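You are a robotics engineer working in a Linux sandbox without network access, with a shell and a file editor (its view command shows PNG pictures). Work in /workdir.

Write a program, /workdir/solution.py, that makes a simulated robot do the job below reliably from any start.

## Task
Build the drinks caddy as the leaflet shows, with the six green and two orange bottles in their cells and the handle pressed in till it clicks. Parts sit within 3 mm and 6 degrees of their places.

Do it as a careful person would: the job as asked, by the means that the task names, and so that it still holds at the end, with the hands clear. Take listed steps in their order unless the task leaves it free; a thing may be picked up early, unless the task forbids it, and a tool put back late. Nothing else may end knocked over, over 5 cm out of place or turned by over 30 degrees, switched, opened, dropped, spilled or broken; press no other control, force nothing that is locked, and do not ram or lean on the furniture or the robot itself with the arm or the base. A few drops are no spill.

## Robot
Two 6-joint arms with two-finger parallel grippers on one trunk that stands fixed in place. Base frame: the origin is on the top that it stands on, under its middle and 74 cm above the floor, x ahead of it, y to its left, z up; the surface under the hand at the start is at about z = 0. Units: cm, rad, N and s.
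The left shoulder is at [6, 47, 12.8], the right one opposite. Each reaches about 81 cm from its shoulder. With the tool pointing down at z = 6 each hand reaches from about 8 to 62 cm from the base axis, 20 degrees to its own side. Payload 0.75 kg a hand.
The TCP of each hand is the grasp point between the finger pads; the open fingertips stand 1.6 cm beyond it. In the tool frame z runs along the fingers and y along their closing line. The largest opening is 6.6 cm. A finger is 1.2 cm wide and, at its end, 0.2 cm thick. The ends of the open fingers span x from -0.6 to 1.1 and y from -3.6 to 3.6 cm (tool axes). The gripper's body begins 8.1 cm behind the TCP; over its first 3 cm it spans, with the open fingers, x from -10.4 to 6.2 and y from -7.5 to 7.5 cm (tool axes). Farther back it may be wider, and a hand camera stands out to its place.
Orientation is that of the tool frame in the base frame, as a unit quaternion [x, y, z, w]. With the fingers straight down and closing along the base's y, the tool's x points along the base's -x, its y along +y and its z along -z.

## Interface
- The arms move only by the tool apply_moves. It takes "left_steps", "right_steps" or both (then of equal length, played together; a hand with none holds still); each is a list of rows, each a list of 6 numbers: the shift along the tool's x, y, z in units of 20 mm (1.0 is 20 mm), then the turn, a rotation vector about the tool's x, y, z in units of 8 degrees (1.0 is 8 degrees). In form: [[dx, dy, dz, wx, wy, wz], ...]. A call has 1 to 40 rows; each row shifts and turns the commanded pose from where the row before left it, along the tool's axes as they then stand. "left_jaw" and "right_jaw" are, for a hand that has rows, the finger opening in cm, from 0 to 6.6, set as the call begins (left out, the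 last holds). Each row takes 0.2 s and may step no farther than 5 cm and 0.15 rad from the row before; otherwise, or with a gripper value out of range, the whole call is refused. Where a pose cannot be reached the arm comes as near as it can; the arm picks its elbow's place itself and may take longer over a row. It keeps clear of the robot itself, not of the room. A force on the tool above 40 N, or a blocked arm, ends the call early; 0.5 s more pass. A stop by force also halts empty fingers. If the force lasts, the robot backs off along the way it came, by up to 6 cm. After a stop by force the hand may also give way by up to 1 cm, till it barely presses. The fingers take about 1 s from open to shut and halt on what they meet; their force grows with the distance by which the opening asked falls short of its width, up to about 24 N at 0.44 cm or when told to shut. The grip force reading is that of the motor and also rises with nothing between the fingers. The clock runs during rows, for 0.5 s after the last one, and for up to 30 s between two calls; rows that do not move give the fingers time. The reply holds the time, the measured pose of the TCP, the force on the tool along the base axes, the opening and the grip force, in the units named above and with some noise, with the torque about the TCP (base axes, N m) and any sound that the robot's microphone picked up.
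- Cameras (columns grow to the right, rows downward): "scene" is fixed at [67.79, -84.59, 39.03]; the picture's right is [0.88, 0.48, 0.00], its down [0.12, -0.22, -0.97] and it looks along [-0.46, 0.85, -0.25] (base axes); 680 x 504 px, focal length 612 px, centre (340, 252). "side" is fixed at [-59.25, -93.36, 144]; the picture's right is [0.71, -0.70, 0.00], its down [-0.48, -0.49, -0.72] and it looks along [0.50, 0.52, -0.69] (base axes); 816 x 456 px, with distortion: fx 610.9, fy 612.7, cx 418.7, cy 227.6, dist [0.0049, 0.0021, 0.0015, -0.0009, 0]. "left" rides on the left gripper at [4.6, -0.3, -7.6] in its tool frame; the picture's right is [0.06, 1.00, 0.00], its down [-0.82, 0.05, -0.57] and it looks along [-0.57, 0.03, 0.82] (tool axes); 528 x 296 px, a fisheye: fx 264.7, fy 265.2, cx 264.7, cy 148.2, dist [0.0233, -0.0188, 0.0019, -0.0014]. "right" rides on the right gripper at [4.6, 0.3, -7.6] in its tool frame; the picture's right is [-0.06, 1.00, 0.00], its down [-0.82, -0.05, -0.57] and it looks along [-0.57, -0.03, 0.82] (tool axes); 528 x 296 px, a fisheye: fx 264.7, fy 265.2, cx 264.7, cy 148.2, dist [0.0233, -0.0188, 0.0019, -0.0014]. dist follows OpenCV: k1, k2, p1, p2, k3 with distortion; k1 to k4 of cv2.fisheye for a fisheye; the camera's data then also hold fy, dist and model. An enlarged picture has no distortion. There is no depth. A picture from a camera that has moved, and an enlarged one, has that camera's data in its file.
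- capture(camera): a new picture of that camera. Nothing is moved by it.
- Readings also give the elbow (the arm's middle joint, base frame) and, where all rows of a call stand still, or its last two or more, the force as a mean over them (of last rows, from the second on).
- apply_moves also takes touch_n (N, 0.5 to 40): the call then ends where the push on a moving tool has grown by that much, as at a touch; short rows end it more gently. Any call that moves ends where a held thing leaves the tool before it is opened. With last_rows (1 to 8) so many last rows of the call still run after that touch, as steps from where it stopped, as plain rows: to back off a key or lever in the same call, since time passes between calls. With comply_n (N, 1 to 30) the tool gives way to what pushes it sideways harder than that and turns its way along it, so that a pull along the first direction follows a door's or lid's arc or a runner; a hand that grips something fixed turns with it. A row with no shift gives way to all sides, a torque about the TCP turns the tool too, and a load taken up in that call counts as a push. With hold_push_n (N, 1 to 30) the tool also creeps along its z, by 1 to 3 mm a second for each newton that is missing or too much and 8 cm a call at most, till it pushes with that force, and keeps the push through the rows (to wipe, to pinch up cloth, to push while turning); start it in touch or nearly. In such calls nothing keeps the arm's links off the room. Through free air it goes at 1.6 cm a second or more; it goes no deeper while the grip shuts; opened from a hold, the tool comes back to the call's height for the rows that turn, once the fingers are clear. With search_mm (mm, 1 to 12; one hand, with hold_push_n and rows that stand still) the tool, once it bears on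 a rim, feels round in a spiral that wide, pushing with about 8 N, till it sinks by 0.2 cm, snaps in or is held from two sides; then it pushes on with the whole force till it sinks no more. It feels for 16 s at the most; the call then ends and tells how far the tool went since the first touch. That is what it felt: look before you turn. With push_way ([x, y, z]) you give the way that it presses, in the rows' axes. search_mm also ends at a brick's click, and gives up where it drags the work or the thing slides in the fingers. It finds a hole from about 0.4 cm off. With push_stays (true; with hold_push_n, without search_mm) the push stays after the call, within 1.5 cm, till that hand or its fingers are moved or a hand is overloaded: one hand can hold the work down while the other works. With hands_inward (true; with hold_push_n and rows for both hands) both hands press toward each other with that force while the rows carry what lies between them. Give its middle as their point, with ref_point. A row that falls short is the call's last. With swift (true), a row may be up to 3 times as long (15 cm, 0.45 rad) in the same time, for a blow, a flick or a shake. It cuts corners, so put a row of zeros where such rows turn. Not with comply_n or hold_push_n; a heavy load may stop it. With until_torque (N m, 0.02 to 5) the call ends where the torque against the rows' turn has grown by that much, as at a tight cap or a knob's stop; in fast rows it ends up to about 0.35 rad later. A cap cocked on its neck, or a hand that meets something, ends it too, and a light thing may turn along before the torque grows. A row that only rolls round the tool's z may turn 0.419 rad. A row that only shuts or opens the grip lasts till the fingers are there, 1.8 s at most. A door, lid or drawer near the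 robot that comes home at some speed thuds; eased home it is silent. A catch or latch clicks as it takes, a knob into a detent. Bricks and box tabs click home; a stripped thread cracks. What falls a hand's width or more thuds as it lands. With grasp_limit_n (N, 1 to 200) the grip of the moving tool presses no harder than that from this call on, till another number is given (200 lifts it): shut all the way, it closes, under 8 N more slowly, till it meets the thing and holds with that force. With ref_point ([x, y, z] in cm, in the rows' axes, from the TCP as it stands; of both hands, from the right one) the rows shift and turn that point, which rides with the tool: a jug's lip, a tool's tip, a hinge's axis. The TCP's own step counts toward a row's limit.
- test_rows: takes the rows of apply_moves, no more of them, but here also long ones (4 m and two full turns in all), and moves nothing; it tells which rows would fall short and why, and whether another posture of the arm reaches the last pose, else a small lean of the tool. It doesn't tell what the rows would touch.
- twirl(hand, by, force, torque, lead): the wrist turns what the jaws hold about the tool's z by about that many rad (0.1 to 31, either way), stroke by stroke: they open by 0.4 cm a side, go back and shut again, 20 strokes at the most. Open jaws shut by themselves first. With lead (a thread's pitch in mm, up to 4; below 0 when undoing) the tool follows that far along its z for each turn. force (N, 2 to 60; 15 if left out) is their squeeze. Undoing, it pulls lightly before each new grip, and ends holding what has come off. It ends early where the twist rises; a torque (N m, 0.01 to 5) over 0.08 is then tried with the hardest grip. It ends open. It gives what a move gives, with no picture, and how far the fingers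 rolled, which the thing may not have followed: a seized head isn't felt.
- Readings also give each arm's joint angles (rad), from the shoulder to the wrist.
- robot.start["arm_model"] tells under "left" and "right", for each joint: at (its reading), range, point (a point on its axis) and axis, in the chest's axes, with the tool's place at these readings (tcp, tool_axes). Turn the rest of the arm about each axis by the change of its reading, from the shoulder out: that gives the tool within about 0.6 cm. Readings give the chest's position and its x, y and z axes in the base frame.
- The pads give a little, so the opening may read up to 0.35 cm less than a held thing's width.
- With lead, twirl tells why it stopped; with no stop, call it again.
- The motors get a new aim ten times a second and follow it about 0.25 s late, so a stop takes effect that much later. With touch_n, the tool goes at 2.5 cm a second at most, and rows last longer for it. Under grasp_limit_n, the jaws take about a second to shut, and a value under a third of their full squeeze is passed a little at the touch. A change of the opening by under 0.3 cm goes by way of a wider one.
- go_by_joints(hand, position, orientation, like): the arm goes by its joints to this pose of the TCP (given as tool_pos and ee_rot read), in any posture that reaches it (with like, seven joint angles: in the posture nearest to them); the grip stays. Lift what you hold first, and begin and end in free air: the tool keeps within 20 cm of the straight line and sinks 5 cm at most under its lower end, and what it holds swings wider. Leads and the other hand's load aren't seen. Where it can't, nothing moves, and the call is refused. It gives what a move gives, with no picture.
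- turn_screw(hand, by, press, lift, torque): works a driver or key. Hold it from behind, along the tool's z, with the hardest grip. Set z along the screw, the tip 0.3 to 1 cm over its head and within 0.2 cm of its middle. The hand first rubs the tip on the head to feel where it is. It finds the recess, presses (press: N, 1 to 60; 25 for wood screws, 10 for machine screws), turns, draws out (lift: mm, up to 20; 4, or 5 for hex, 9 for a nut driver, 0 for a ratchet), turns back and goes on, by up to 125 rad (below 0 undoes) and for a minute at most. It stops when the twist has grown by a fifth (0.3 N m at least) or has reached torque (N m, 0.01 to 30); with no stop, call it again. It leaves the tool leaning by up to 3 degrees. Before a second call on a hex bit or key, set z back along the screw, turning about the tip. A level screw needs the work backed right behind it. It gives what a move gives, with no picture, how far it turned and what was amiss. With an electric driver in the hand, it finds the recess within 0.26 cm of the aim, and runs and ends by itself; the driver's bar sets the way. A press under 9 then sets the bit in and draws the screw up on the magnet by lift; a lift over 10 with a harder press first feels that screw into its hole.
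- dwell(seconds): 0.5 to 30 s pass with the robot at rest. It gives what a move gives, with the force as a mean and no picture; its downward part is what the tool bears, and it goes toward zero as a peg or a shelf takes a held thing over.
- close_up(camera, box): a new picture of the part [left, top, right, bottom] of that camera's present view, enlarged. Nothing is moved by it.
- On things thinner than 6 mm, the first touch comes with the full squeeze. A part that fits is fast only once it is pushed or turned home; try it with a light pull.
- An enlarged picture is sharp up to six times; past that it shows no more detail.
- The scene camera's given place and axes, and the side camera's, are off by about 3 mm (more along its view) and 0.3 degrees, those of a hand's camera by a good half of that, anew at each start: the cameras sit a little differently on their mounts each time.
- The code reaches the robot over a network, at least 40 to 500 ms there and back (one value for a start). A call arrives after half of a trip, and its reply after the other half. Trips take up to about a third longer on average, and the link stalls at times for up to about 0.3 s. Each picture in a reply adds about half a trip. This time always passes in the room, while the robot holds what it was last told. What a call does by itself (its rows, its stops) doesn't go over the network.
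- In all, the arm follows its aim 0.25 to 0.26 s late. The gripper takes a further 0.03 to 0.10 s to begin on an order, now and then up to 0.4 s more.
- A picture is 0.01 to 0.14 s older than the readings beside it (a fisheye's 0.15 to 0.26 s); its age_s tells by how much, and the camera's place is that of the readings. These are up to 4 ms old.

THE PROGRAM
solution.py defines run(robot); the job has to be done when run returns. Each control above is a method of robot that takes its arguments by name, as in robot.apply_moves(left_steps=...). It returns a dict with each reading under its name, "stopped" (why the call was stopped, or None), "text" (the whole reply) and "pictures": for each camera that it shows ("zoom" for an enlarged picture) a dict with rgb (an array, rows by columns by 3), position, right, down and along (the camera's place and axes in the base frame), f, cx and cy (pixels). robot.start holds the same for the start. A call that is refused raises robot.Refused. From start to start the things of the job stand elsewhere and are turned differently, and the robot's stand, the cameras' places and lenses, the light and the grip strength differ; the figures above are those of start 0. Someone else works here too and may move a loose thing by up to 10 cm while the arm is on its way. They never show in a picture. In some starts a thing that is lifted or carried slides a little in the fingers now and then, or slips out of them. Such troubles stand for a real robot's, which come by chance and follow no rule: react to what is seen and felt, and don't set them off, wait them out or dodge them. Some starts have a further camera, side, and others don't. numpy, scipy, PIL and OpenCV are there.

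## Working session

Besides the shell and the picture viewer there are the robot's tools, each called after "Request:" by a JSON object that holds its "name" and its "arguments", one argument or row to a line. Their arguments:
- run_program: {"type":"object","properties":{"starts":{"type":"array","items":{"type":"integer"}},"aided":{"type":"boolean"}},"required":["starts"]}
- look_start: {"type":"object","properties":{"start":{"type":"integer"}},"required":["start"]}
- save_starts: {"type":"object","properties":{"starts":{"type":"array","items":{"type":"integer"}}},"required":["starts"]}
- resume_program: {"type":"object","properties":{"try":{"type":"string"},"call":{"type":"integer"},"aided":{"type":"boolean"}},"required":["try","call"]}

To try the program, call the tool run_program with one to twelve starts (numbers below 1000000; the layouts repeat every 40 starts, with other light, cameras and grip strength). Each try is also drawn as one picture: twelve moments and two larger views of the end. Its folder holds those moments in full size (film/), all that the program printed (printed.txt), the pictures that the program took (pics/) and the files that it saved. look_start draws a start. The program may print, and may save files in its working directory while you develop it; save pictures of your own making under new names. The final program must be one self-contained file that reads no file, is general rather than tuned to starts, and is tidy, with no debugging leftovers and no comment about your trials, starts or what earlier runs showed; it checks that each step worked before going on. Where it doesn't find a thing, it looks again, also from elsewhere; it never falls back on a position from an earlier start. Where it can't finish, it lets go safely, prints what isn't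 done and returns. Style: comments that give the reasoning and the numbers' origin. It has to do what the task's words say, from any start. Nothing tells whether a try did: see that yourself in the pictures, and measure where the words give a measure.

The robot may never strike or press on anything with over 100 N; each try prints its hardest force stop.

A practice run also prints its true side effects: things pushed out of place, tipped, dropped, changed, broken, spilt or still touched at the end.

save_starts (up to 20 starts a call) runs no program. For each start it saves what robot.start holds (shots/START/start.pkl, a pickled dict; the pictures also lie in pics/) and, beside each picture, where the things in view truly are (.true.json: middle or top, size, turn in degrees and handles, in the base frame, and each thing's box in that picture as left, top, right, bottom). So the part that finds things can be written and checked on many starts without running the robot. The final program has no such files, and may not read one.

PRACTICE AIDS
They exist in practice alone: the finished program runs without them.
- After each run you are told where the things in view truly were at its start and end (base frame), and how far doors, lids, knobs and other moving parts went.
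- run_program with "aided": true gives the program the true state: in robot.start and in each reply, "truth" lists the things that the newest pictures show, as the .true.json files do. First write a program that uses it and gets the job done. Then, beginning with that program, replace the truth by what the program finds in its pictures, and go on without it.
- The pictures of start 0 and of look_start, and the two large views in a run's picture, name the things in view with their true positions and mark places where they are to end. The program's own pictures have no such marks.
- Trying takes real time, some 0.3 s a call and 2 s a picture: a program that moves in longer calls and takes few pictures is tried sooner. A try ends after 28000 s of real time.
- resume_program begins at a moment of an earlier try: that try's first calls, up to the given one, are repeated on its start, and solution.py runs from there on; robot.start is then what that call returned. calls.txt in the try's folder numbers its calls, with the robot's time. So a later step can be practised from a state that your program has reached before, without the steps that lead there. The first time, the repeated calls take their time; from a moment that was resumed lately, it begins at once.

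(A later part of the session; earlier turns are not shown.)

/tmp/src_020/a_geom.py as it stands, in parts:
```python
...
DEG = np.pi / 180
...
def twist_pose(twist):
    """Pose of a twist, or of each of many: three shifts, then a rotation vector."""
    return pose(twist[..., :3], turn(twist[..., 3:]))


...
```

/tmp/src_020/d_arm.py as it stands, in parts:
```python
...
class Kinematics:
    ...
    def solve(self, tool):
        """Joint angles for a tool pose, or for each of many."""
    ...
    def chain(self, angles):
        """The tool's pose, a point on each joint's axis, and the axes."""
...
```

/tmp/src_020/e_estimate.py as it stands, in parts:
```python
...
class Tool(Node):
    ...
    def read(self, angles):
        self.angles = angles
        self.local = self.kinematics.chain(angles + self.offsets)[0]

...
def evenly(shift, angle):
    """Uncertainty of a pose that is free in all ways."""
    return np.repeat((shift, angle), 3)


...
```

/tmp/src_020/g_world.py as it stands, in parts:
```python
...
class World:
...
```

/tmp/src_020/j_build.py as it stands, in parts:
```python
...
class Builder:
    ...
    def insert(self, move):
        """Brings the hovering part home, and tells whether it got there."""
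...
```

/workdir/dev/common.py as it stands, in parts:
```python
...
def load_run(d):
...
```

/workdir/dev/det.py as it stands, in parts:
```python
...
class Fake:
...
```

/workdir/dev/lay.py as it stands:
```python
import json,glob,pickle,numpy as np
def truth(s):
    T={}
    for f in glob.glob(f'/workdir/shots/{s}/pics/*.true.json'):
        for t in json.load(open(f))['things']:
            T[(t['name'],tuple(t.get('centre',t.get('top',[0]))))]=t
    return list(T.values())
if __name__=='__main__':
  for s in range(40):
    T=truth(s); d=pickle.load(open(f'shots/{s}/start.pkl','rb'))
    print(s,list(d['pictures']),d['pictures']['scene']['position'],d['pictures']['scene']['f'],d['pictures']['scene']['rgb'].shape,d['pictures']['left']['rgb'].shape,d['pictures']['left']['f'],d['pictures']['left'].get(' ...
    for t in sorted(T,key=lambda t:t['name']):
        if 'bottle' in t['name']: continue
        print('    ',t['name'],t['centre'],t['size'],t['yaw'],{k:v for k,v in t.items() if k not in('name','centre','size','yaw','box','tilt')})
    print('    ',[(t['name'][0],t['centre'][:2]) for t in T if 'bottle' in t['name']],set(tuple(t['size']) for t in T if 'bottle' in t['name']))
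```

Request:
{"name": "run_program", "arguments": {
  "starts": [200,202,204,210,214,217,219,220,223,226,231,236]
}}

```text
start 200: the program ran to its end; ended at 1023 s after 486 calls; force stops 0; side effects: none; picture: runs/021_start200/film.png
truly, at the start (base frame, cm): drinks caddy middle [30.8, 13.7, 3.5], turned 104.0 degrees; long divider middle [51.1, 46.9, 4.3], turned -89.0 degrees; short divider middle [33.1, 46.4, 4.3], turned -89.0 degrees; short divider middle [39.1, 46.6, 4.3], turned -89.0 degrees; short divider middle [45.1, 46.7, 4.3], turned -89.0 degrees; lime soda bottle middle [37.6, -11.5, 7.6], turned -11.0 degrees; lime soda bottle middle [29.2, -8.4, 7.6], turned 173.0 degrees; lime soda bottle middle [11.7, -6.9, 7.6], turned 118.0 degrees; orange soda bottle middle [55.5, -18.8, 7.6], turned -140.0 degrees; lime soda bottle middle [15.2, -23.4, 7.6], turned 94.0 degrees; lime soda bottle middle [18.4, -35.0, 7.6], turned 159.0 degrees; lime soda bottle middle [36.4, -22.3, 7.6], turned -81.0 degrees; orange soda bottle middle [35.7, -35.9, 7.6], turned 58.0 degrees; caddy handle middle [52.8, 9.1, 11.2], turned -80.0 degrees; handle holder middle [52.8, 9.1, 2.0], turned -80.0 degrees; divider holder middle [42.1, 46.7, 1.3], turned -89.0 degrees
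truly, at the end (base frame, cm): drinks caddy middle [30.7, 13.7, 3.5], turned 104.0 degrees; long divider middle [30.8, 13.8, 4.6], turned -76.0 degrees; short divider middle [32.3, 7.5, 4.6], turned -166.0 degrees; short divider middle [30.8, 13.7, 4.6], turned -166.0 degrees; short divider middle [29.1, 20.0, 4.6], turned -166.0 degrees; lime soda bottle middle [33.1, 17.4, 8.7], turned -49.0 degrees; lime soda bottle middle [25.4, 22.2, 8.7], turned -165.0 degrees; lime soda bottle middle [31.5, 23.9, 8.7], turned 154.0 degrees; orange soda bottle middle [36.2, 5.3, 8.7], turned -118.0 degrees; lime soda bottle middle [28.6, 10.0, 8.7], turned 115.0 degrees; lime soda bottle middle [34.7, 11.6, 8.7], turned 151.0 degrees; lime soda bottle middle [26.9, 16.3, 8.7], turned -149.0 degrees; orange soda bottle middle [29.9, 3.6, 8.7], turned 110.0 degrees; caddy handle middle [30.7, 13.7, 13.4], turned -76.0 degrees; divider holder middle [42.1, 46.7, 1.3], turned -89.0 degrees
The caddy is built.

start 202: the program ran to its end; ended at 1013 s after 512 calls; force stops 0; side effects: none; picture: runs/021_start202/film.png
truly, at the start (base frame, cm): drinks caddy middle [39.0, -0.1, 3.5], turned -89.0 degrees; long divider middle [40.4, 29.8, 4.3], turned -76.0 degrees; short divider middle [22.9, 25.5, 4.3], turned -76.0 degrees; short divider middle [28.7, 26.9, 4.3], turned -76.0 degrees; short divider middle [34.6, 28.4, 4.3], turned -76.0 degrees; lime soda bottle middle [61.7, -27.0, 7.6], turned 74.0 degrees; lime soda bottle middle [24.6, -2.8, 7.6], turned -69.0 degrees; lime soda bottle middle [37.4, -25.6, 7.6], turned 101.0 degrees; orange soda bottle middle [58.2, -39.0, 7.6], turned -91.0 degrees; lime soda bottle middle [33.1, -39.4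, 7.6], turned 137.0 degrees; lime soda bottle middle [15.3, -7.4, 7.6], turned 91.0 degrees; lime soda bottle middle [24.9, -52.8, 7.6], turned -11.0 degrees; orange soda bottle middle [19.5, -34.7, 7.6], turned -68.0 degrees; caddy handle middle [52.2, -10.6, 11.2], turned -87.0 degrees; handle holder middle [52.2, -10.6, 2.0], turned -87.0 degrees; divider holder middle [31.6, 27.6, 1.3], turned -76.0 degrees
truly, at the end (base frame, cm): drinks caddy middle [38.8, 0.0, 3.5], turned -89.0 degrees; long divider middle [38.8, 0.0, 4.6], turned -89.0 degrees; short divider middle [38.6, 6.4, 4.6], turned -179.0 degrees; short divider middle [39.0, -6.4, 4.6], turned 1.0 degrees; short divider middle [38.8, 0.0, 4.6], turned 1.0 degrees; lime soda bottle middle [41.9, 3.4, 8.7], turned 53.0 degrees; lime soda bottle middle [41.8, 9.6, 8.7], turned -46.0 degrees; lime soda bottle middle [35.6, 3.2, 8.7], turned 124.0 degrees; orange soda bottle middle [42.2, -9.4, 8.7], turned -52.0 degrees; lime soda bottle middle [42.2, -3.2, 8.7], turned 178.0 degrees; lime soda bottle middle [35.3, 9.5, 8.7], turned 129.0 degrees; lime soda bottle middle [35.8, -3.3, 8.7], turned 58.0 degrees; orange soda bottle middle [35.8, -9.5, 8.7], turned -59.0 degrees; caddy handle middle [38.8, 0.0, 13.4], turned -89.0 degrees; divider holder middle [31.7, 27.6, 1.3], turned -76.0 degrees
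The caddy is built.

start 204: the program crashed; ended at 609 s after 309 calls; force stops 0; side effects: none; picture: runs/021_start204/film.png
truly, at the start (base frame, cm): drinks caddy middle [31.0, 12.4, 3.5], turned -80.0 degrees; long divider middle [37.0, 43.1, 4.3], turned -83.0 degrees; short divider middle [19.1, 41.0, 4.3], turned -83.0 degrees; short divider middle [25.0, 41.7, 4.3], turned -83.0 degrees; short divider middle [31.0, 42.4, 4.3], turned -83.0 degrees; lime soda bottle middle [50.6, -28.7, 7.6], turned 157.0 degrees; lime soda bottle middle [28.4, -9.2, 7.6], turned 50.0 degrees; lime soda bottle middle [5.7, -19.0, 7.6], turned 84.0 degrees; orange soda bottle middle [34.1, -46.8, 7.6], turned 154.0 degrees; lime soda bottle middle [12.7, 0.7, 7.6], turned 41.0 degrees; lime soda bottle middle [34.7, -18.3, 7.6], turned -93.0 degrees; lime soda bottle middle [41.2, -28.6, 7.6], turned 2.0 degrees; orange soda bottle middle [17.1, -36.3, 7.6], turned -94.0 degrees; caddy handle middle [48.7, 1.4, 11.2], turned -95.0 degrees; handle holder middle [48.7, 1.4, 2.0], turned -95.0 degrees; divider holder middle [28.0, 42.0, 1.3], turned -83.0 degrees
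truly, at the end (base frame, cm): drinks caddy middle [31.0, 12.4, 3.5], turned -81.0 degrees; long divider middle [31.0, 12.4, 4.6], turned -81.0 degrees; short divider middle [29.9, 18.7, 4.6], turned 9.0 degrees; short divider middle [31.0, 12.5, 4.6], turned -171.0 degrees; short divider middle [32.0, 6.1, 4.6], turned 9.0 degrees; lime soda bottle middle [28.5, 8.9, 8.7], turned -156.0 degrees; lime soda bottle middle [28.4, -9.2, 7.6], turned 50.0 degrees; lime soda bottle middle [5.2, -19.4, 7.6], turned 86.0 degrees; orange soda bottle middle [34.1, -46.8, 7.6], turned 154.0 degrees; lime soda bottle middle [12.7, 0.7, 7.6], turned 41.0 degrees; lime soda bottle middle [34.7, 9.8, 8.7], turned -46.0 degrees; lime soda bottle middle [27.2, 15.1, 8.7], turned -26.0 degrees; orange soda bottle middle [17.1, -36.3, 7.6], turned -94.0 degrees; caddy handle middle [48.7, 1.4, 11.2], turned -95.0 degrees
Setback: the green bottle has slipped out of the fingers
Setback: row 1 steps farther than a row can; nothing moved
Setback: row 1 steps farther than a row can; nothing moved
Setback: row 1 steps farther than a row can; nothing moved
Setback: row 1 steps farther than a row can; nothing moved
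Setback: row 1 steps farther than a row can; nothing moved
Setback: row 1 steps farther than a row can; nothing moved
Traceback (most recent call last):
  File "solution.py", line 2276, in run
    try: _run(robot)
         ~~~~^^^^^^^
  File "solution.py", line 2249, in run
    builder.build()
    ~~~~~~~~~~~~~^^
  File "solution.py", line 2239, in build
    self.park()
    ~~~~~~~~~^^
  File "solution.py", line 1953, in park
    self.raise_to(arm, PARKED)
    ~~~~~~~~~~~~~^^^^^^^^^^^^^
  File "solution.py", line 1946, in raise_to
    self.travel(arm, raised_posture(arm, *post))
    ~~~~~~~~~~~^^^^^^^^^^^^^^^^^^^^^^^^^^^^^^^^^
  File "solution.py", line 1936, in travel
    arm.follow(vias, BRISK if length > 15 else CAREFUL)
    ~~~~~~~~~~^^^^^^^^^^^^^^^^^^^^^^^^^^^^^^^^^^^^^^^^^
  File "solution.py", line 887, in follow
    self.play(np.vstack([a + self.timing(a, b, pace)[:, None] * (b - a) for a, b in zip(ends, ends[1:])]))
    ~~~~~~~~~^^^^^^^^^^^^^^^^^^^^^^^^^^^^^^^^^^^^^^^^^^^^^^^^^^^^^^^^^^^^^^^^^^^^^^^^^^^^^^^^^^^^^^^^^^^^^
  File "solution.py", line 927, in play
    self.send(commands + commands[-1:])             # a still row, as pictures are a little old
    ~~~~~~~~~^^^^^^^^^^^^^^^^^^^^^^^^^^
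  File "solution.py", line 950, in send
    self.take_in(self.robot.apply_moves(**self.rows(batch), **{self.side + "_jaw": self.opening}))
                 ~~~~~~~~~~~~~~~~~~~~~~^^^^^^^^^^^^^^^^^^^^^^^^^^^^^^^^^^^^^^^^^^^^^^^^^^^^^^^^^^
  File "solution.py", line 2267, in f
    t=_time.time();r=getattr(s._r,n)(**k);s.log.append((n,k,dict(s._slim(r),wall=(t,_time.time()))));return r
                     ~~~~~~~~~~~~~~~^^^^^
Refused: row 1 steps farther than a row can; nothing moved

start 210: the program ran to its end; ended at 1204 s after 497 calls; force stops 0; side effects: none; picture: runs/021_start210/film.png
truly, at the start (base frame, cm): drinks caddy middle [23.7, 7.1, 3.5], turned -16.0 degrees; long divider middle [53.6, 36.3, 4.3], turned -88.0 degrees; short divider middle [35.6, 35.7, 4.3], turned -88.0 degrees; short divider middle [41.6, 35.9, 4.3], turned -88.0 degrees; short divider middle [47.6, 36.1, 4.3], turned -88.0 degrees; lime soda bottle middle [55.1, -40.3, 7.6], turned -166.0 degrees; lime soda bottle middle [38.9, -12.6, 7.6], turned -94.0 degrees; lime soda bottle middle [62.9, -20.7, 7.6], turned 80.0 degrees; orange soda bottle middle [33.6, -28.1, 7.6], turned 73.0 degrees; lime soda bottle middle [41.2, -46.8, 7.6], turned -93.0 degrees; lime soda bottle middle [26.3, -12.7, 7.6], turned 47.0 degrees; lime soda bottle middle [54.4, -21.7, 7.6], turned -7.0 degrees; orange soda bottle middle [27.3, -39.8, 7.6], turned 13.0 degrees; caddy handle middle [51.1, 3.4, 11.2], turned -87.0 degrees; handle holder middle [51.1, 3.4, 2.0], turned -87.0 degrees; divider holder middle [44.6, 36.0, 1.3], turned -88.0 degrees
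truly, at the end (base frame, cm): drinks caddy middle [23.7, 7.1, 3.5], turned -16.0 degrees; long divider middle [23.7, 7.1, 4.6], turned -16.0 degrees; short divider middle [17.6, 8.8, 4.6], turned -106.0 degrees; short divider middle [23.7, 7.1, 4.6], turned -106.0 degrees; short divider middle [29.9, 5.4, 4.6], turned -106.0 degrees; lime soda bottle middle [27.6, 9.5, 8.7], turned -100.0 degrees; lime soda bottle middle [25.8, 3.3, 8.7], turned -72.0 degrees; lime soda bottle middle [15.3, 12.9, 8.7], turned 102.0 degrees; orange soda bottle middle [33.9, 7.6, 8.7], turned 154.0 degrees; lime soda bottle middle [19.8, 5.0, 8.7], turned -55.0 degrees; lime soda bottle middle [21.4, 11.0, 8.7], turned 68.0 degrees; lime soda bottle middle [13.6, 6.7, 8.7], turned 29.0 degrees; orange soda bottle middle [32.0, 1.6, 8.7], turned 35.0 degrees; caddy handle middle [23.7, 7.1, 13.4], turned -16.0 degrees; divider holder middle [44.4, 36.0, 1.3], turned -88.0 degrees
The caddy is built.

start 214: the program ran to its end; ended at 1239 s after 550 calls; force stops 0; side effects: none; picture: runs/021_start214/film.png
truly, at the start (base frame, cm): drinks caddy middle [37.9, 15.7, 3.5], turned -87.0 degrees; long divider middle [43.9, 46.2, 4.3], turned -114.0 degrees; short divider middle [27.5, 53.6, 4.3], turned -114.0 degrees; short divider middle [33.0, 51.2, 4.3], turned -114.0 degrees; short divider middle [38.5, 48.7, 4.3], turned -114.0 degrees; lime soda bottle middle [64.1, 0.5, 7.6], turned -89.0 degrees; lime soda bottle middle [20.8, 4.3, 7.6], turned 170.0 degrees; lime soda bottle middle [28.5, -26.7, 7.6], turned -111.0 degrees; orange soda bottle middle [19.5, -8.6, 7.6], turned -57.0 degrees; lime soda bottle middle [29.5, -8.2, 7.6], turned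 164.0 degrees; lime soda bottle middle [7.6, -16.0, 7.6], turned 142.0 degrees; lime soda bottle middle [38.1, -28.0, 7.6], turned 179.0 degrees; orange soda bottle middle [21.1, -37.3, 7.6], turned 141.0 degrees; caddy handle middle [52.9, 9.6, 11.2], turned -96.0 degrees; handle holder middle [52.9, 9.6, 2.0], turned -96.0 degrees; divider holder middle [35.7, 49.9, 1.3], turned -114.0 degrees
truly, at the end (base frame, cm): drinks caddy middle [37.9, 15.7, 3.5], turned -87.0 degrees; long divider middle [37.9, 15.7, 4.6], turned 93.0 degrees; short divider middle [37.5, 22.1, 4.6], turned -177.0 degrees; short divider middle [37.9, 15.7, 4.6], turned -177.0 degrees; short divider middle [38.2, 9.4, 4.6], turned -177.0 degrees; lime soda bottle middle [34.3, 25.0, 8.7], turned 12.0 degrees; lime soda bottle middle [41.0, 19.0, 8.7], turned -164.0 degrees; lime soda bottle middle [35.0, 12.4, 8.7], turned -71.0 degrees; orange soda bottle middle [35.2, 5.8, 8.7], turned -47.0 degrees; lime soda bottle middle [40.7, 25.4, 8.7], turned -155.0 degrees; lime soda bottle middle [34.6, 18.6, 8.7], turned -178.0 degrees; lime soda bottle middle [41.4, 12.7, 8.7], turned 100.0 degrees; orange soda bottle middle [41.7, 6.5, 8.7], turned -163.0 degrees; caddy handle middle [37.9, 15.7, 13.4], turned -87.0 degrees; divider holder middle [35.5, 50.0, 1.3], turned -115.0 degrees
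The caddy is built.

start 217: the program ran to its end; ended at 1042 s after 498 calls; force stops 0; side effects: none; picture: runs/021_start217/film.png
truly, at the start (base frame, cm): drinks caddy middle [24.0, 6.2, 3.5], turned -173.0 degrees; long divider middle [48.1, 30.8, 4.3], turned -89.0 degrees; short divider middle [30.1, 30.6, 4.3], turned -89.0 degrees; short divider middle [36.1, 30.6, 4.3], turned -89.0 degrees; short divider middle [42.1, 30.7, 4.3], turned -89.0 degrees; lime soda bottle middle [29.7, -54.5, 7.6], turned 90.0 degrees; lime soda bottle middle [19.5, -23.9, 7.6], turned -94.0 degrees; lime soda bottle middle [5.5, -28.3, 7.6], turned 68.0 degrees; orange soda bottle middle [59.2, -14.8, 7.6], turned -102.0 degrees; lime soda bottle middle [24.5, -12.3, 7.6], turned -102.0 degrees; lime soda bottle middle [12.2, -10.2, 7.6], turned 3.0 degrees; lime soda bottle middle [41.0, -32.7, 7.6], turned -17.0 degrees; orange soda bottle middle [30.1, -34.2, 7.6], turned 152.0 degrees; caddy handle middle [47.5, -2.6, 11.2], turned -98.0 degrees; handle holder middle [47.5, -2.6, 2.0], turned -98.0 degrees; divider holder middle [39.1, 30.7, 1.3], turned -89.0 degrees
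truly, at the end (base frame, cm): drinks caddy middle [24.0, 6.2, 3.5], turned -173.0 degrees; long divider middle [24.0, 6.2, 4.6], turned 7.0 degrees; short divider middle [17.7, 5.4, 4.6], turned -83.0 degrees; short divider middle [30.3, 7.0, 4.6], turned -83.0 degrees; short divider middle [24.0, 6.2, 4.6], turned -83.0 degrees; lime soda bottle middle [33.9, 4.2, 8.7], turned 179.0 degrees; lime soda bottle middle [26.6, 9.8, 8.7], turned -80.0 degrees; lime soda bottle middle [21.3, 2.8, 8.7], turned 72.0 degrees; orange soda bottle middle [14.3, 8.3, 8.7], turned -73.0 degrees; lime soda bottle middle [27.6, 3.5, 8.7], turned -103.0 degrees; lime soda bottle middle [33.2, 10.4, 8.7], turned 62.0 degrees; lime soda bottle middle [20.3, 9.1, 8.7], turned 25.0 degrees; orange soda bottle middle [15.0, 2.1, 8.7], turned -164.0 degrees; caddy handle middle [24.0, 6.2, 13.4], turned 7.0 degrees; divider holder middle [39.1, 30.7, 1.3], turned -89.0 degrees
The caddy is built.

start 219: the program ran to its end; ended at 1108 s after 575 calls; force stops 0; side effects: none; picture: runs/021_start219/film.png
truly, at the start (base frame, cm): drinks caddy middle [26.7, 19.5, 3.5], turned 134.0 degrees; long divider middle [50.0, 49.0, 4.3], turned -79.0 degrees; short divider middle [32.3, 45.5, 4.3], turned -79.0 degrees; short divider middle [38.2, 46.6, 4.3], turned -79.0 degrees; short divider middle [44.1, 47.8, 4.3], turned -79.0 degrees; lime soda bottle middle [16.7, -36.9, 7.6], turned 134.0 degrees; lime soda bottle middle [9.6, -2.0, 7.6], turned 124.0 degrees; lime soda bottle middle [53.9, -13.0, 7.6], turned 39.0 degrees; orange soda bottle middle [36.0, -16.9, 7.6], turned -143.0 degrees; lime soda bottle middle [27.8, -33.6, 7.6], turned 38.0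 degrees; lime soda bottle middle [9.9, -21.4, 7.6], turned 175.0 degrees; lime soda bottle middle [27.0, -9.4, 7.6], turned -94.0 degrees; orange soda bottle middle [43.4, -28.2, 7.6], turned -177.0 degrees; caddy handle middle [53.7, 12.7, 11.2], turned -92.0 degrees; handle holder middle [53.7, 12.7, 2.0], turned -92.0 degrees; divider holder middle [41.1, 47.2, 1.3], turned -79.0 degrees
truly, at the end (base frame, cm): drinks caddy middle [26.7, 19.5, 3.5], turned 134.0 degrees; long divider middle [26.7, 19.4, 4.6], turned -46.0 degrees; short divider middle [31.2, 14.8, 4.6], turned -136.0 degrees; short divider middle [26.7, 19.4, 4.6], turned -136.0 degrees; short divider middle [22.3, 24.1, 4.6], turned -136.0 degrees; lime soda bottle middle [22.4, 28.4, 8.7], turned -160.0 degrees; lime soda bottle middle [17.9, 24.1, 8.7], turned 145.0 degrees; lime soda bottle middle [26.6, 15.0, 8.7], turned 120.0 degrees; orange soda bottle middle [31.0, 10.6, 8.7], turned -92.0 degrees; lime soda bottle middle [22.1, 19.7, 8.7], turned 165.0 degrees; lime soda bottle middle [31.2, 19.2, 8.7], turned -179.0 degrees; lime soda bottle middle [26.9, 23.9, 8.7], turned -103.0 degrees; orange soda bottle middle [35.6, 14.8, 8.7], turned -96.0 degrees; caddy handle middle [26.7, 19.5, 13.4], turned -46.0 degrees; divider holder middle [41.5, 47.3, 1.3], turned -79.0 degrees
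The caddy is built.

start 220: the program ran to its end; ended at 1724 s after 781 calls; force stops 0; side effects: none; picture: runs/021_start220/film.png
truly, at the start (base frame, cm): drinks caddy middle [29.6, 16.6, 3.5], turned 126.0 degrees; long divider middle [54.5, 47.3, 4.3], turned -90.0 degrees; short divider middle [36.5, 47.3, 4.3], turned -90.0 degrees; short divider middle [42.5, 47.3, 4.3], turned -90.0 degrees; short divider middle [48.5, 47.3, 4.3], turned -90.0 degrees; lime soda bottle middle [40.7, -21.8, 7.6], turned 13.0 degrees; lime soda bottle middle [15.0, -30.4, 7.6], turned 23.0 degrees; lime soda bottle middle [37.1, -12.8, 7.6], turned -109.0 degrees; orange soda bottle middle [37.7, -41.8, 7.6], turned -13.0 degrees; lime soda bottle middle [55.3, -14.1, 7.6], turned 81.0 degrees; lime soda bottle middle [37.7, -32.7, 7.6], turned -174.0 degrees; lime soda bottle middle [59.5, -31.2, 7.6], turned 40.0 degrees; orange soda bottle middle [23.7, -15.5, 7.6], turned -18.0 degrees; caddy handle middle [55.5, 11.5, 11.2], turned -86.0 degrees; handle holder middle [55.5, 11.5, 2.0], turned -86.0 degrees; divider holder middle [45.5, 47.3, 1.3], turned -90.0 degrees
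truly, at the end (base frame, cm): drinks caddy middle [29.6, 16.6, 3.5], turned 126.0 degrees; long divider middle [29.6, 16.6, 4.6], turned -54.0 degrees; short divider middle [29.6, 16.6, 4.6], turned -144.0 degrees; short divider middle [33.4, 11.5, 4.6], turned -144.0 degrees; short divider middle [25.8, 21.7, 4.6], turned -144.0 degrees; lime soda bottle middle [26.6, 26.0, 8.7], turned 102.0 degrees; lime soda bottle middle [24.9, 17.2, 8.7], turned 6.0 degrees; lime soda bottle middle [30.3, 21.0, 8.7], turned -110.0 degrees; orange soda bottle middle [32.8, 7.0, 8.7], turned 46.0 degrees; lime soda bottle middle [34.2, 16.0, 8.7], turned 140.0 degrees; lime soda bottle middle [21.6, 22.3, 8.7], turned -115.0 degrees; lime soda bottle middle [29.0, 12.2, 8.7], turned 99.0 degrees; orange soda bottle middle [37.9, 10.8, 8.7], turned -31.0 degrees; caddy handle middle [29.6, 16.6, 13.4], turned -54.0 degrees; divider holder middle [45.2, 47.3, 1.3], turned -89.0 degrees
Setback: the left arm stopped: stopped in row 9 (left hand): the held thing left the tool; the commanded pose is now the measured one
Setback: the handle can't be found
Setback: the handle can't be found
The caddy is built.

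start 223: the program ran to its end; ended at 1165 s after 483 calls; force stops 0; side effects: none; picture: runs/021_start223/film.png
truly, at the start (base frame, cm): drinks caddy middle [35.9, 8.0, 3.5], turned -94.0 degrees; long divider middle [43.2, 46.0, 4.3], turned -76.0 degrees; short divider middle [25.7, 41.7, 4.3], turned -76.0 degrees; short divider middle [31.5, 43.1, 4.3], turned -76.0 degrees; short divider middle [37.3, 44.6, 4.3], turned -76.0 degrees; lime soda bottle middle [45.1, -17.5, 7.6], turned -16.0 degrees; lime soda bottle middle [22.6, 12.8, 7.6], turned 117.0 degrees; lime soda bottle middle [16.1, -17.0, 7.6], turned 27.0 degrees; orange soda bottle middle [63.9, -25.2, 7.6], turned 69.0 degrees; lime soda bottle middle [23.0, -1.2, 7.6], turned -160.0 degrees; lime soda bottle middle [27.8, -28.8, 7.6], turned -154.0 degrees; lime soda bottle middle [30.1, -17.2, 7.6], turned 156.0 degrees; orange soda bottle middle [41.5, -35.8, 7.6], turned -96.0 degrees; caddy handle middle [55.1, 6.5, 11.2], turned -83.0 degrees; divider holder middle [34.4, 43.8, 1.3], turned -76.0 degrees; handle holder middle [55.1, 6.5, 2.0], turned -83.0 degrees
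truly, at the end (base frame, cm): drinks caddy middle [35.9, 8.0, 3.5], turned -94.0 degrees; long divider middle [35.8, 8.0, 4.6], turned -94.0 degrees; short divider middle [35.8, 8.1, 4.6], turned -5.0 degrees; short divider middle [35.4, 1.7, 4.6], turned -4.0 degrees; short divider middle [36.4, 14.4, 4.6], turned -4.0 degrees; lime soda bottle middle [32.9, 11.5, 8.7], turned 2.0 degrees; lime soda bottle middle [33.4, 17.8, 8.7], turned 135.0 degrees; lime soda bottle middle [39.9, 17.4, 8.7], turned 45.0 degrees; orange soda bottle middle [38.2, -1.9, 8.7], turned 101.0 degrees; lime soda bottle middle [39.2, 11.0, 8.7], turned -127.0 degrees; lime soda bottle middle [38.8, 4.7, 8.7], turned -151.0 degrees; lime soda bottle middle [32.4, 5.2, 8.7], turned 159.0 degrees; orange soda bottle middle [32.0, -1.2, 8.7], turned -63.0 degrees; caddy handle middle [35.9, 8.0, 13.4], turned -94.0 degrees; divider holder middle [34.4, 43.8, 1.3], turned -76.0 degrees
The caddy is built.

start 226: the program ran to its end; ended at 974 s after 475 calls; force stops 0; side effects: none; picture: runs/021_start226/film.png
truly, at the start (base frame, cm): drinks caddy middle [20.0, 9.2, 3.5], turned 101.0 degrees; long divider middle [36.3, 35.3, 4.3], turned -112.0 degrees; short divider middle [19.7, 42.1, 4.3], turned -112.0 degrees; short divider middle [25.2, 39.9, 4.3], turned -112.0 degrees; short divider middle [30.8, 37.6, 4.3], turned -112.0 degrees; lime soda bottle middle [49.1, -16.8, 7.6], turned -143.0 degrees; lime soda bottle middle [34.5, -36.5, 7.6], turned -40.0 degrees; lime soda bottle middle [15.6, -23.8, 7.6], turned -17.0 degrees; orange soda bottle middle [66.2, -19.0, 7.6], turned 176.0 degrees; lime soda bottle middle [38.4, -11.8, 7.6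], turned -78.0 degrees; lime soda bottle middle [11.3, -15.0, 7.6], turned 125.0 degrees; lime soda bottle middle [58.7, -31.9, 7.6], turned -116.0 degrees; orange soda bottle middle [29.0, -19.4, 7.6], turned 56.0 degrees; caddy handle middle [52.0, 12.4, 11.2], turned -70.0 degrees; handle holder middle [52.0, 12.4, 2.0], turned -70.0 degrees; divider holder middle [28.0, 38.7, 1.3], turned -112.0 degrees
truly, at the end (base frame, cm): drinks caddy middle [20.0, 9.2, 3.5], turned 101.0 degrees; long divider middle [20.0, 9.2, 4.6], turned 101.0 degrees; short divider middle [21.2, 2.9, 4.6], turned -169.0 degrees; short divider middle [18.8, 15.4, 4.6], turned -169.0 degrees; short divider middle [19.9, 9.2, 4.6], turned -169.0 degrees; lime soda bottle middle [23.7, 6.7, 8.7], turned -93.0 degrees; lime soda bottle middle [17.5, 5.5, 8.7], turned 10.0 degrees; lime soda bottle middle [16.3, 11.8, 8.7], turned -13.0 degrees; orange soda bottle middle [25.1, 0.4, 8.7], turned -150.0 degrees; lime soda bottle middle [15.1, 17.9, 8.7], turned -59.0 degrees; lime soda bottle middle [21.4, 19.0, 8.7], turned 144.0 degrees; lime soda bottle middle [22.4, 12.9, 8.7], turned -68.0 degrees; orange soda bottle middle [18.7, -0.7, 8.7], turned 74.0 degrees; caddy handle middle [20.0, 9.2, 13.4], turned -79.0 degrees; divider holder middle [27.8, 38.8, 1.3], turned -112.0 degrees
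The caddy is built.

start 231: the program ran to its end; ended at 762 s after 237 calls; force stops 0; side effects: none; picture: runs/021_start231/film.png
truly, at the start (base frame, cm): drinks caddy middle [24.8, 8.0, 3.5], turned -13.0 degrees; long divider middle [48.8, 39.0, 4.3], turned -79.0 degrees; short divider middle [31.1, 35.6, 4.3], turned -79.0 degrees; short divider middle [37.0, 36.7, 4.3], turned -79.0 degrees; short divider middle [42.9, 37.9, 4.3], turned -79.0 degrees; lime soda bottle middle [51.9, -27.4, 7.6], turned 14.0 degrees; lime soda bottle middle [50.0, -41.4, 7.6], turned 19.0 degrees; lime soda bottle middle [24.7, -11.1, 7.6], turned 67.0 degrees; orange soda bottle middle [66.9, 1.7, 7.6], turned -151.0 degrees; lime soda bottle middle [13.7, -11.4, 7.6], turned -132.0 degrees; lime soda bottle middle [24.5, -21.5, 7.6], turned -134.0 degrees; lime soda bottle middle [33.4, -9.4, 7.6], turned 154.0 degrees; orange soda bottle middle [20.2, -49.4, 7.6], turned -45.0 degrees; caddy handle middle [49.5, 2.2, 11.2], turned -79.0 degrees; handle holder middle [49.5, 2.2, 2.0], turned -79.0 degrees; divider holder middle [39.9, 37.3, 1.3], turned -79.0 degrees
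truly, at the end (base frame, cm): drinks caddy middle [24.8, 8.0, 3.5], turned -13.0 degrees; long divider middle [24.8, 8.0, 4.6], turned -13.0 degrees; short divider middle [30.9, 35.6, 4.3], turned -79.0 degrees; short divider middle [36.8, 36.7, 4.3], turned -79.0 degrees; short divider middle [30.0, 50.4, 0.3], turned -43.0 degrees; lime soda bottle middle [51.9, -27.4, 7.6], turned 14.0 degrees; lime soda bottle middle [50.0, -41.4, 7.6], turned 19.0 degrees; lime soda bottle middle [24.7, -11.1, 7.6], turned 67.0 degrees; orange soda bottle middle [66.9, 1.7, 7.6], turned -151.0 degrees; lime soda bottle middle [13.7, -11.4, 7.6], turned -132.0 degrees; lime soda bottle middle [24.5, -21.5, 7.6], turned -134.0 degrees; lime soda bottle middle [33.4, -9.4, 7.6], turned 154.0 degrees; orange soda bottle middle [20.2, -49.4, 7.6], turned -45.0 degrees; caddy handle middle [49.5, 2.2, 11.2], turned -79.0 degrees; divider holder middle [39.8, 37.3, 1.3], turned -79.0 degrees
Setback: the left arm stopped: stopped in row 10 (left hand): the held thing left the tool; the commanded pose is now the measured one
Setback: the left arm stopped: out of reach
Setback: the left arm stopped: out of reach
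Setback: the left arm stopped: out of reach
Setback: the left arm stopped: out of reach
Setback: the left arm stopped: out of reach
Setback: the left arm stopped: out of reach
Not in place: handle, short divider, short divider, short divider, green bottle, green bottle, green bottle, green bottle, green bottle, green bottle, orange bottle, orange bottle

start 236: the program ran to its end; ended at 1036 s after 482 calls; force stops 0; side effects: none; picture: runs/021_start236/film.png
truly, at the start (base frame, cm): drinks caddy middle [28.1, 15.0, 3.5], turned -154.0 degrees; long divider middle [38.7, 48.0, 4.3], turned -80.0 degrees; short divider middle [21.0, 44.9, 4.3], turned -80.0 degrees; short divider middle [26.9, 45.9, 4.3], turned -80.0 degrees; short divider middle [32.8, 47.0, 4.3], turned -80.0 degrees; lime soda bottle middle [39.9, -21.7, 7.6], turned -34.0 degrees; lime soda bottle middle [34.4, -36.4, 7.6], turned 70.0 degrees; lime soda bottle middle [54.2, -10.5, 7.6], turned 64.0 degrees; orange soda bottle middle [29.8, -22.8, 7.6], turned 174.0 degrees; lime soda bottle middle [33.9, -4.4, 7.6], turned -37.0 degrees; lime soda bottle middle [44.8, -36.3, 7.6], turned -71.0 degrees; lime soda bottle middle [15.0, -6.3, 7.6], turned 162.0 degrees; orange soda bottle middle [8.3, -21.3, 7.6], turned 19.0 degrees; caddy handle middle [56.0, 12.0, 11.2], turned -90.0 degrees; handle holder middle [56.0, 12.0, 2.0], turned -90.0 degrees; divider holder middle [29.8, 46.5, 1.3], turned -80.0 degrees
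truly, at the end (base frame, cm): drinks caddy middle [28.1, 15.1, 3.5], turned -154.0 degrees; long divider middle [28.1, 15.1, 4.6], turned 26.0 degrees; short divider middle [33.9, 17.8, 4.6], turned -64.0 degrees; short divider middle [28.1, 15.1, 4.6], turned -64.0 degrees; short divider middle [22.4, 12.3, 4.6], turned -64.0 degrees; lime soda bottle middle [23.8, 16.7, 8.7], turned -76.0 degrees; lime soda bottle middle [26.7, 10.9, 8.7], turned 104.0 degrees; lime soda bottle middle [29.8, 19.5, 8.7], turned 82.0 degrees; orange soda bottle middle [20.9, 8.2, 8.7], turned -168.0 degrees; lime soda bottle middle [35.3, 22.0, 8.7], turned 26.0 degrees; lime soda bottle middle [32.3, 13.6, 8.7], turned -82.0 degrees; lime soda bottle middle [38.3, 16.3, 8.7], turned 150.0 degrees; orange soda bottle middle [17.9, 13.7, 8.7], turned 38.0 degrees; caddy handle middle [28.1, 15.1, 13.4], turned -154.0 degrees; divider holder middle [29.8, 46.5, 1.3], turned -80.0 degrees
The caddy is built.
```

```bash
cd /workdir && cat /tmp/ps.txt; grep -E "MOVE|TROUBLE|\] grip|STOP|JAM|GONE|route|guard" runs/021_start231/notes.txt | cut -c1-330 | sed -n 6,34p; echo; grep -E "MOVE|TROUBLE|\] grip|STOP|JAM|GONE|fit handle put" runs/021_start220/notes.txt | awk -F'[][]' '$2>470' | awk '$2!="fit" || $5>0.25' | cut -c1-150 | tail -32
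```

```text
Setback: there is no free way for the left arm
40
[10]   route left 1 42.21 42.21 [3.63 5.  ] 3.54
[12]   route left 1 11.02 11.02 [5. 5.] 5.00
[14]   route left 1 9.72 9.72 [5. 5.] 5.00
[16]   route left 1 9.80 9.80 [5. 5.] 5.00
[17]   route right 1 64.03 64.03 [5. 5.] 5.00
[19]   route right 1 30.39 30.39 [5. 5.] 5.00
[21]   route right 1 31.69 31.69 [5. 5.] 5.00
[23]   route right 1 42.36 42.36 [5. 5.] 5.00
[25]   route right 1 11.06 11.06 [5. 5.] 5.00
[27]   route right 1 9.96 9.96 [5. 5.] 5.00
[29]   route right 1 9.88 9.88 [5. 5.] 5.00
[32] MOVE long divider left 0.34 [48.72 38.94] [24.88  8.12] [0.  0.  3.2] [ 0.  0. -1.] False
[32]   route left 3 136.91 51.42 [1.01 2.63] 1.01
[32]   route right 1 46.71 46.71 [5. 5.] 5.00
[33]   route left 1 58.52 46.90 [5.   2.29] 2.29
[40] grip long divider 0.53 [ 0.    0.    0.01  0.   -0.    0.  ] [ 0.03  0.05 -0.1  -0.    0.   -0.01]
[41]   route left 3 110.47 51.53 [1.82 2.63] 1.82
[63] MOVE short divider left 0.57 [42.98 38.02] [31.13  6.72] [-3.   0.   4.8] [ 0.17  0.   -0.98] False
[63]   route left 2 105.24 41.61 [2.22 1.37] 1.37
[63]   route right 1 69.99 69.99 [5. 5.] 5.00
[64]   route left 3 118.01 60.04 [1.55 2.75] 1.55
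[71] grip short divider 0.53 [ 0.03  0.    0.03 -0.    0.   -0.  ] [ 0.    0.03 -0.1   0.    0.    0.  ]
[72]   route left 3 104.09 41.95 [1.93 1.76] 1.76
[73] STOP ['t: 198.1', "left joints allow a turn about the tool's z of: [1.745, -4.363]", 'stopped in row 10 (left hand): the held thing left the tool; the commanded pose is now the measured one'] [ 0.1 -0.8  1. ] 0.00
[73] TROUBLE the left arm stopped: stopped in row 10 (left hand): the held thing left the tool; the commanded pose is now the measured one
[81]   route right 1 96.02 96.02 [5. 5.] 5.00
[83]   route left 2 62.21 29.40 [5. 5.] 5.00
[88]   route left 1 63.87 63.87 [5. 5.] 5.00
[90]   route left 1 31.05 30.49 [5.   3.05] 3.05

[495] MOVE orange bottle left 4.86 [ 23.41 -15.33] [37.49 10.83] [ 0.   0.  14.5] [ 0.5   0.   -0.87] False
[503] grip orange bottle 2.97 [ 0.11 -0.    0.06  0.   -0.    0.  ] [ 0.3  -0.04  0.04 -0.01  0.01  0.  ]
[529] MOVE handle left 6.74 [55.05 11.49] [29.18 16.62] [-2.    0.   19.45] [ 0.64  0.   -0.77] False
[536] grip handle 1.71 [0.06 0.   0.1  0.   0.   0.  ] [-0.01  0.1   0.02 -0.    0.    0.  ]
[538] STOP ['t: 1058.3', "left joints allow a turn about the tool's z of: [2.094, -3.84]", 'stopped in row 9 (left hand): the held thing left the tool
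[538] TROUBLE the left arm stopped: stopped in row 9 (left hand): the held thing left the tool; the commanded pose is now the measured one
[610] TROUBLE the handle can't be found
[677] TROUBLE the handle can't be found
[740]   fit handle put 0.50 [52.04 12.83  0.9 ] [-0.64 -0.06  0.77]
[740]   fit handle put 0.44 [38.74 11.25 16.92] [ 0.64  0.06 -0.76]
[740]   fit handle put 0.35 [38.58 10.96 17.23] [ 0.63  0.09 -0.77]
[740]   fit handle put 0.32 [50.45 14.35  1.74] [-0.6  -0.16  0.78]
[740] MOVE handle left 9.56 [52.04 12.83] [29.14 16.63] [-2.    0.   19.45] [ 0.5  -0.87 -0.  ] False
[750] grip handle 1.93 [-0.02 -0.    0.15  0.    0.   -0.  ] [ 0.02  0.1   0.15  0.    0.   -0.  ]
```

```bash
cd /workdir && grep -E "MOVE|TROUBLE|\] grip|STOP|JAM|GONE|route|guard|settle" runs/021_start231/notes.txt | awk -F'[][]' '$2>112' | cut -c1-260 | head -24; grep -B1 -A1 Setback /tmp/plans | cut -c1-200; cat > /tmp/q.py <<'EOF'
import sys;sys.path.insert(0,'dev')
from det import *
L=load_run('runs/021_start231');w=World(Fake(L[0][2]));a=w.arms[0]
I=[i for i,(n,k,r) in enumerate(L) if 'out of reach' in r.get('text','')]
print(I)
for i in I[:2]:
    j=max(k for k in range(i) if L[k][0] in('apply_moves','go_by_joints'))
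    a.read(L[j][2]);q0=a.tool.angles;T=a.kinematics.chain(q0)[0];P=[]
    for row in L[i][1]['left_steps']: T=T@twist_pose(np.array(row)*evenly(2,8*DEG));P.append(a.kinematics.solve(T))
    a.read(L[i][2]);print(q0,len(P),P[-1],'got',a.tool.angles,L[i][2]['left_joint angles'],T[:3,3]-a.kinematics.hand*T[:3,2])
EOF
python3 /tmp/q.py;  python3 dev/fall.py runs/021_start{220,231} | cut -c1-220
```

```text
[113]   route right 1 9.73 9.73 [5. 5.] 5.00
[116] MOVE short divider left 14.14 [32.52 53.09] [10. 22.] [ 3.2  -1.21  2.38] [ 0.    0.82 -0.57] False
[116]   route left 3 580.51 110.21 [3.17 2.35] 0.92
[116]   route right 1 68.55 68.55 [5. 5.] 5.00
[117]   route left 1 69.61 51.58 [5.   3.02] 3.02
[121]   settle [ 0.17  0.11 -0.16] [ 0.16 -0.08  0.09]
[122] STOP ['t: 352.2', "left hand out of reach, approached as far as the arm can: row 3 (row 3: the arm would meet the robot's body; short by 0.7 cm and 0.0 rad)", "left joints allow a turn about the tool's z of: [0.349, -4.363]"] [ 1.5 -1.5  1.2] 6.10
[122] TROUBLE the left arm stopped: out of reach
[123]   route right 1 68.34 68.34 [5. 5.] 5.00
[125]   route left 1 68.93 51.52 [3.33 5.  ] 3.33
[130] MOVE short divider left 15.71 [32.51 53.09] [10. 22.] [ 3.2  -1.21  2.38] [ 0.    0.82 -0.57] False
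[130]   route left 3 586.43 110.42 [3.13 2.33] 0.91
[130]   route right 1 68.84 68.84 [5. 5.] 5.00
[131]   route left 1 69.97 52.02 [5.   3.05] 3.05
[135]   settle [ 0.03  0.21 -0.13] [-0.05 -0.08 -0.05]
[136] STOP ['t: 395.0', "left hand out of reach, approached as far as the arm can: row 3 (row 3: the arm would meet the robot's body; short by 0.8 cm and 0.0 rad)", "left joints allow a turn about the tool's z of: [0.349, -4.363]"] [ 1.1 -2.   1.5] 6.10
[136] TROUBLE the left arm stopped: out of reach
[137]   route right 1 68.48 68.48 [5. 5.] 5.00
[139]   route left 1 69.24 51.71 [3.3 5. ] 3.30
[140]   route left 1 64.14 64.14 [5. 5.] 5.00
[142]   route left 1 30.70 30.16 [5.   3.06] 3.06
[144]   route left 2 46.17 31.76 [3.18 3.63] 2.98
[146]   route left 1 42.26 42.26 [3.67 5.  ] 3.54
[148]   route left 1 10.94 10.94 [5. 5.] 5.00
11 ok lL0:0 sL10:1 sL-10:0 sL10:1 gR40:4 gR40:4 gR40:4 gL30:2 gL30:1 gL50:11 oR50:5 >R10:4 oL30:2 hR-10:7 | 840s cpu 167s surv 3.1 gap 1.0 look -0.15
Setback: there is no free way for the left arm
16 ok lL0:0 sL10:1 sL10:1 sL10:1 gR50:6 gR50:5 gL10:0 gL50:7 >R30:4 gL20:1 gL0:1 hL-20:3 >R60:17 gL10:0 oR40:3 oL30:3 hL30:4 | 961s cpu 190s surv 5.0 gap 0.9 look -0.19
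[122, 136, 170, 185, 195, 233]
[-0.37 -0.55  2.77  0.77  0.86  1.4 ] 9 [-0.22 -0.39  2.81  0.97  0.65  1.26] got [-0.35 -0.53  2.77  0.79  0.83  1.4 ] [0.347, -0.532, 0.0, 2.775, -0.792, 0.826, -1.395] [13.62 -3.07  7.47]
[-0.38 -0.55  2.77  0.77  0.86  1.39] 8 [-0.23 -0.39  2.81  0.97  0.65  1.24] got [-0.36 -0.54  2.78  0.79  0.83  1.38] [0.365, -0.534, 0.0, 2.779, -0.798, 0.827, -1.375] [13.63 -3.15  7.44]
runs/021_start220 handle None [12, 14, 14]Traceback (most recent call last):
  File "/workdir/dev/fall.py", line 40, in <module>
    p=apply(inverse(v.camera.pose),np.array([t['centre']]));px=v.lens.project(p)[0];hid=w.hidden(v.camera.pose[:3,3],np.array([t['centre']]),w.robot_balls())[0]
                                             ~^^^^^^^^^^
TypeError: 'NoneType' object is not subscriptable
```

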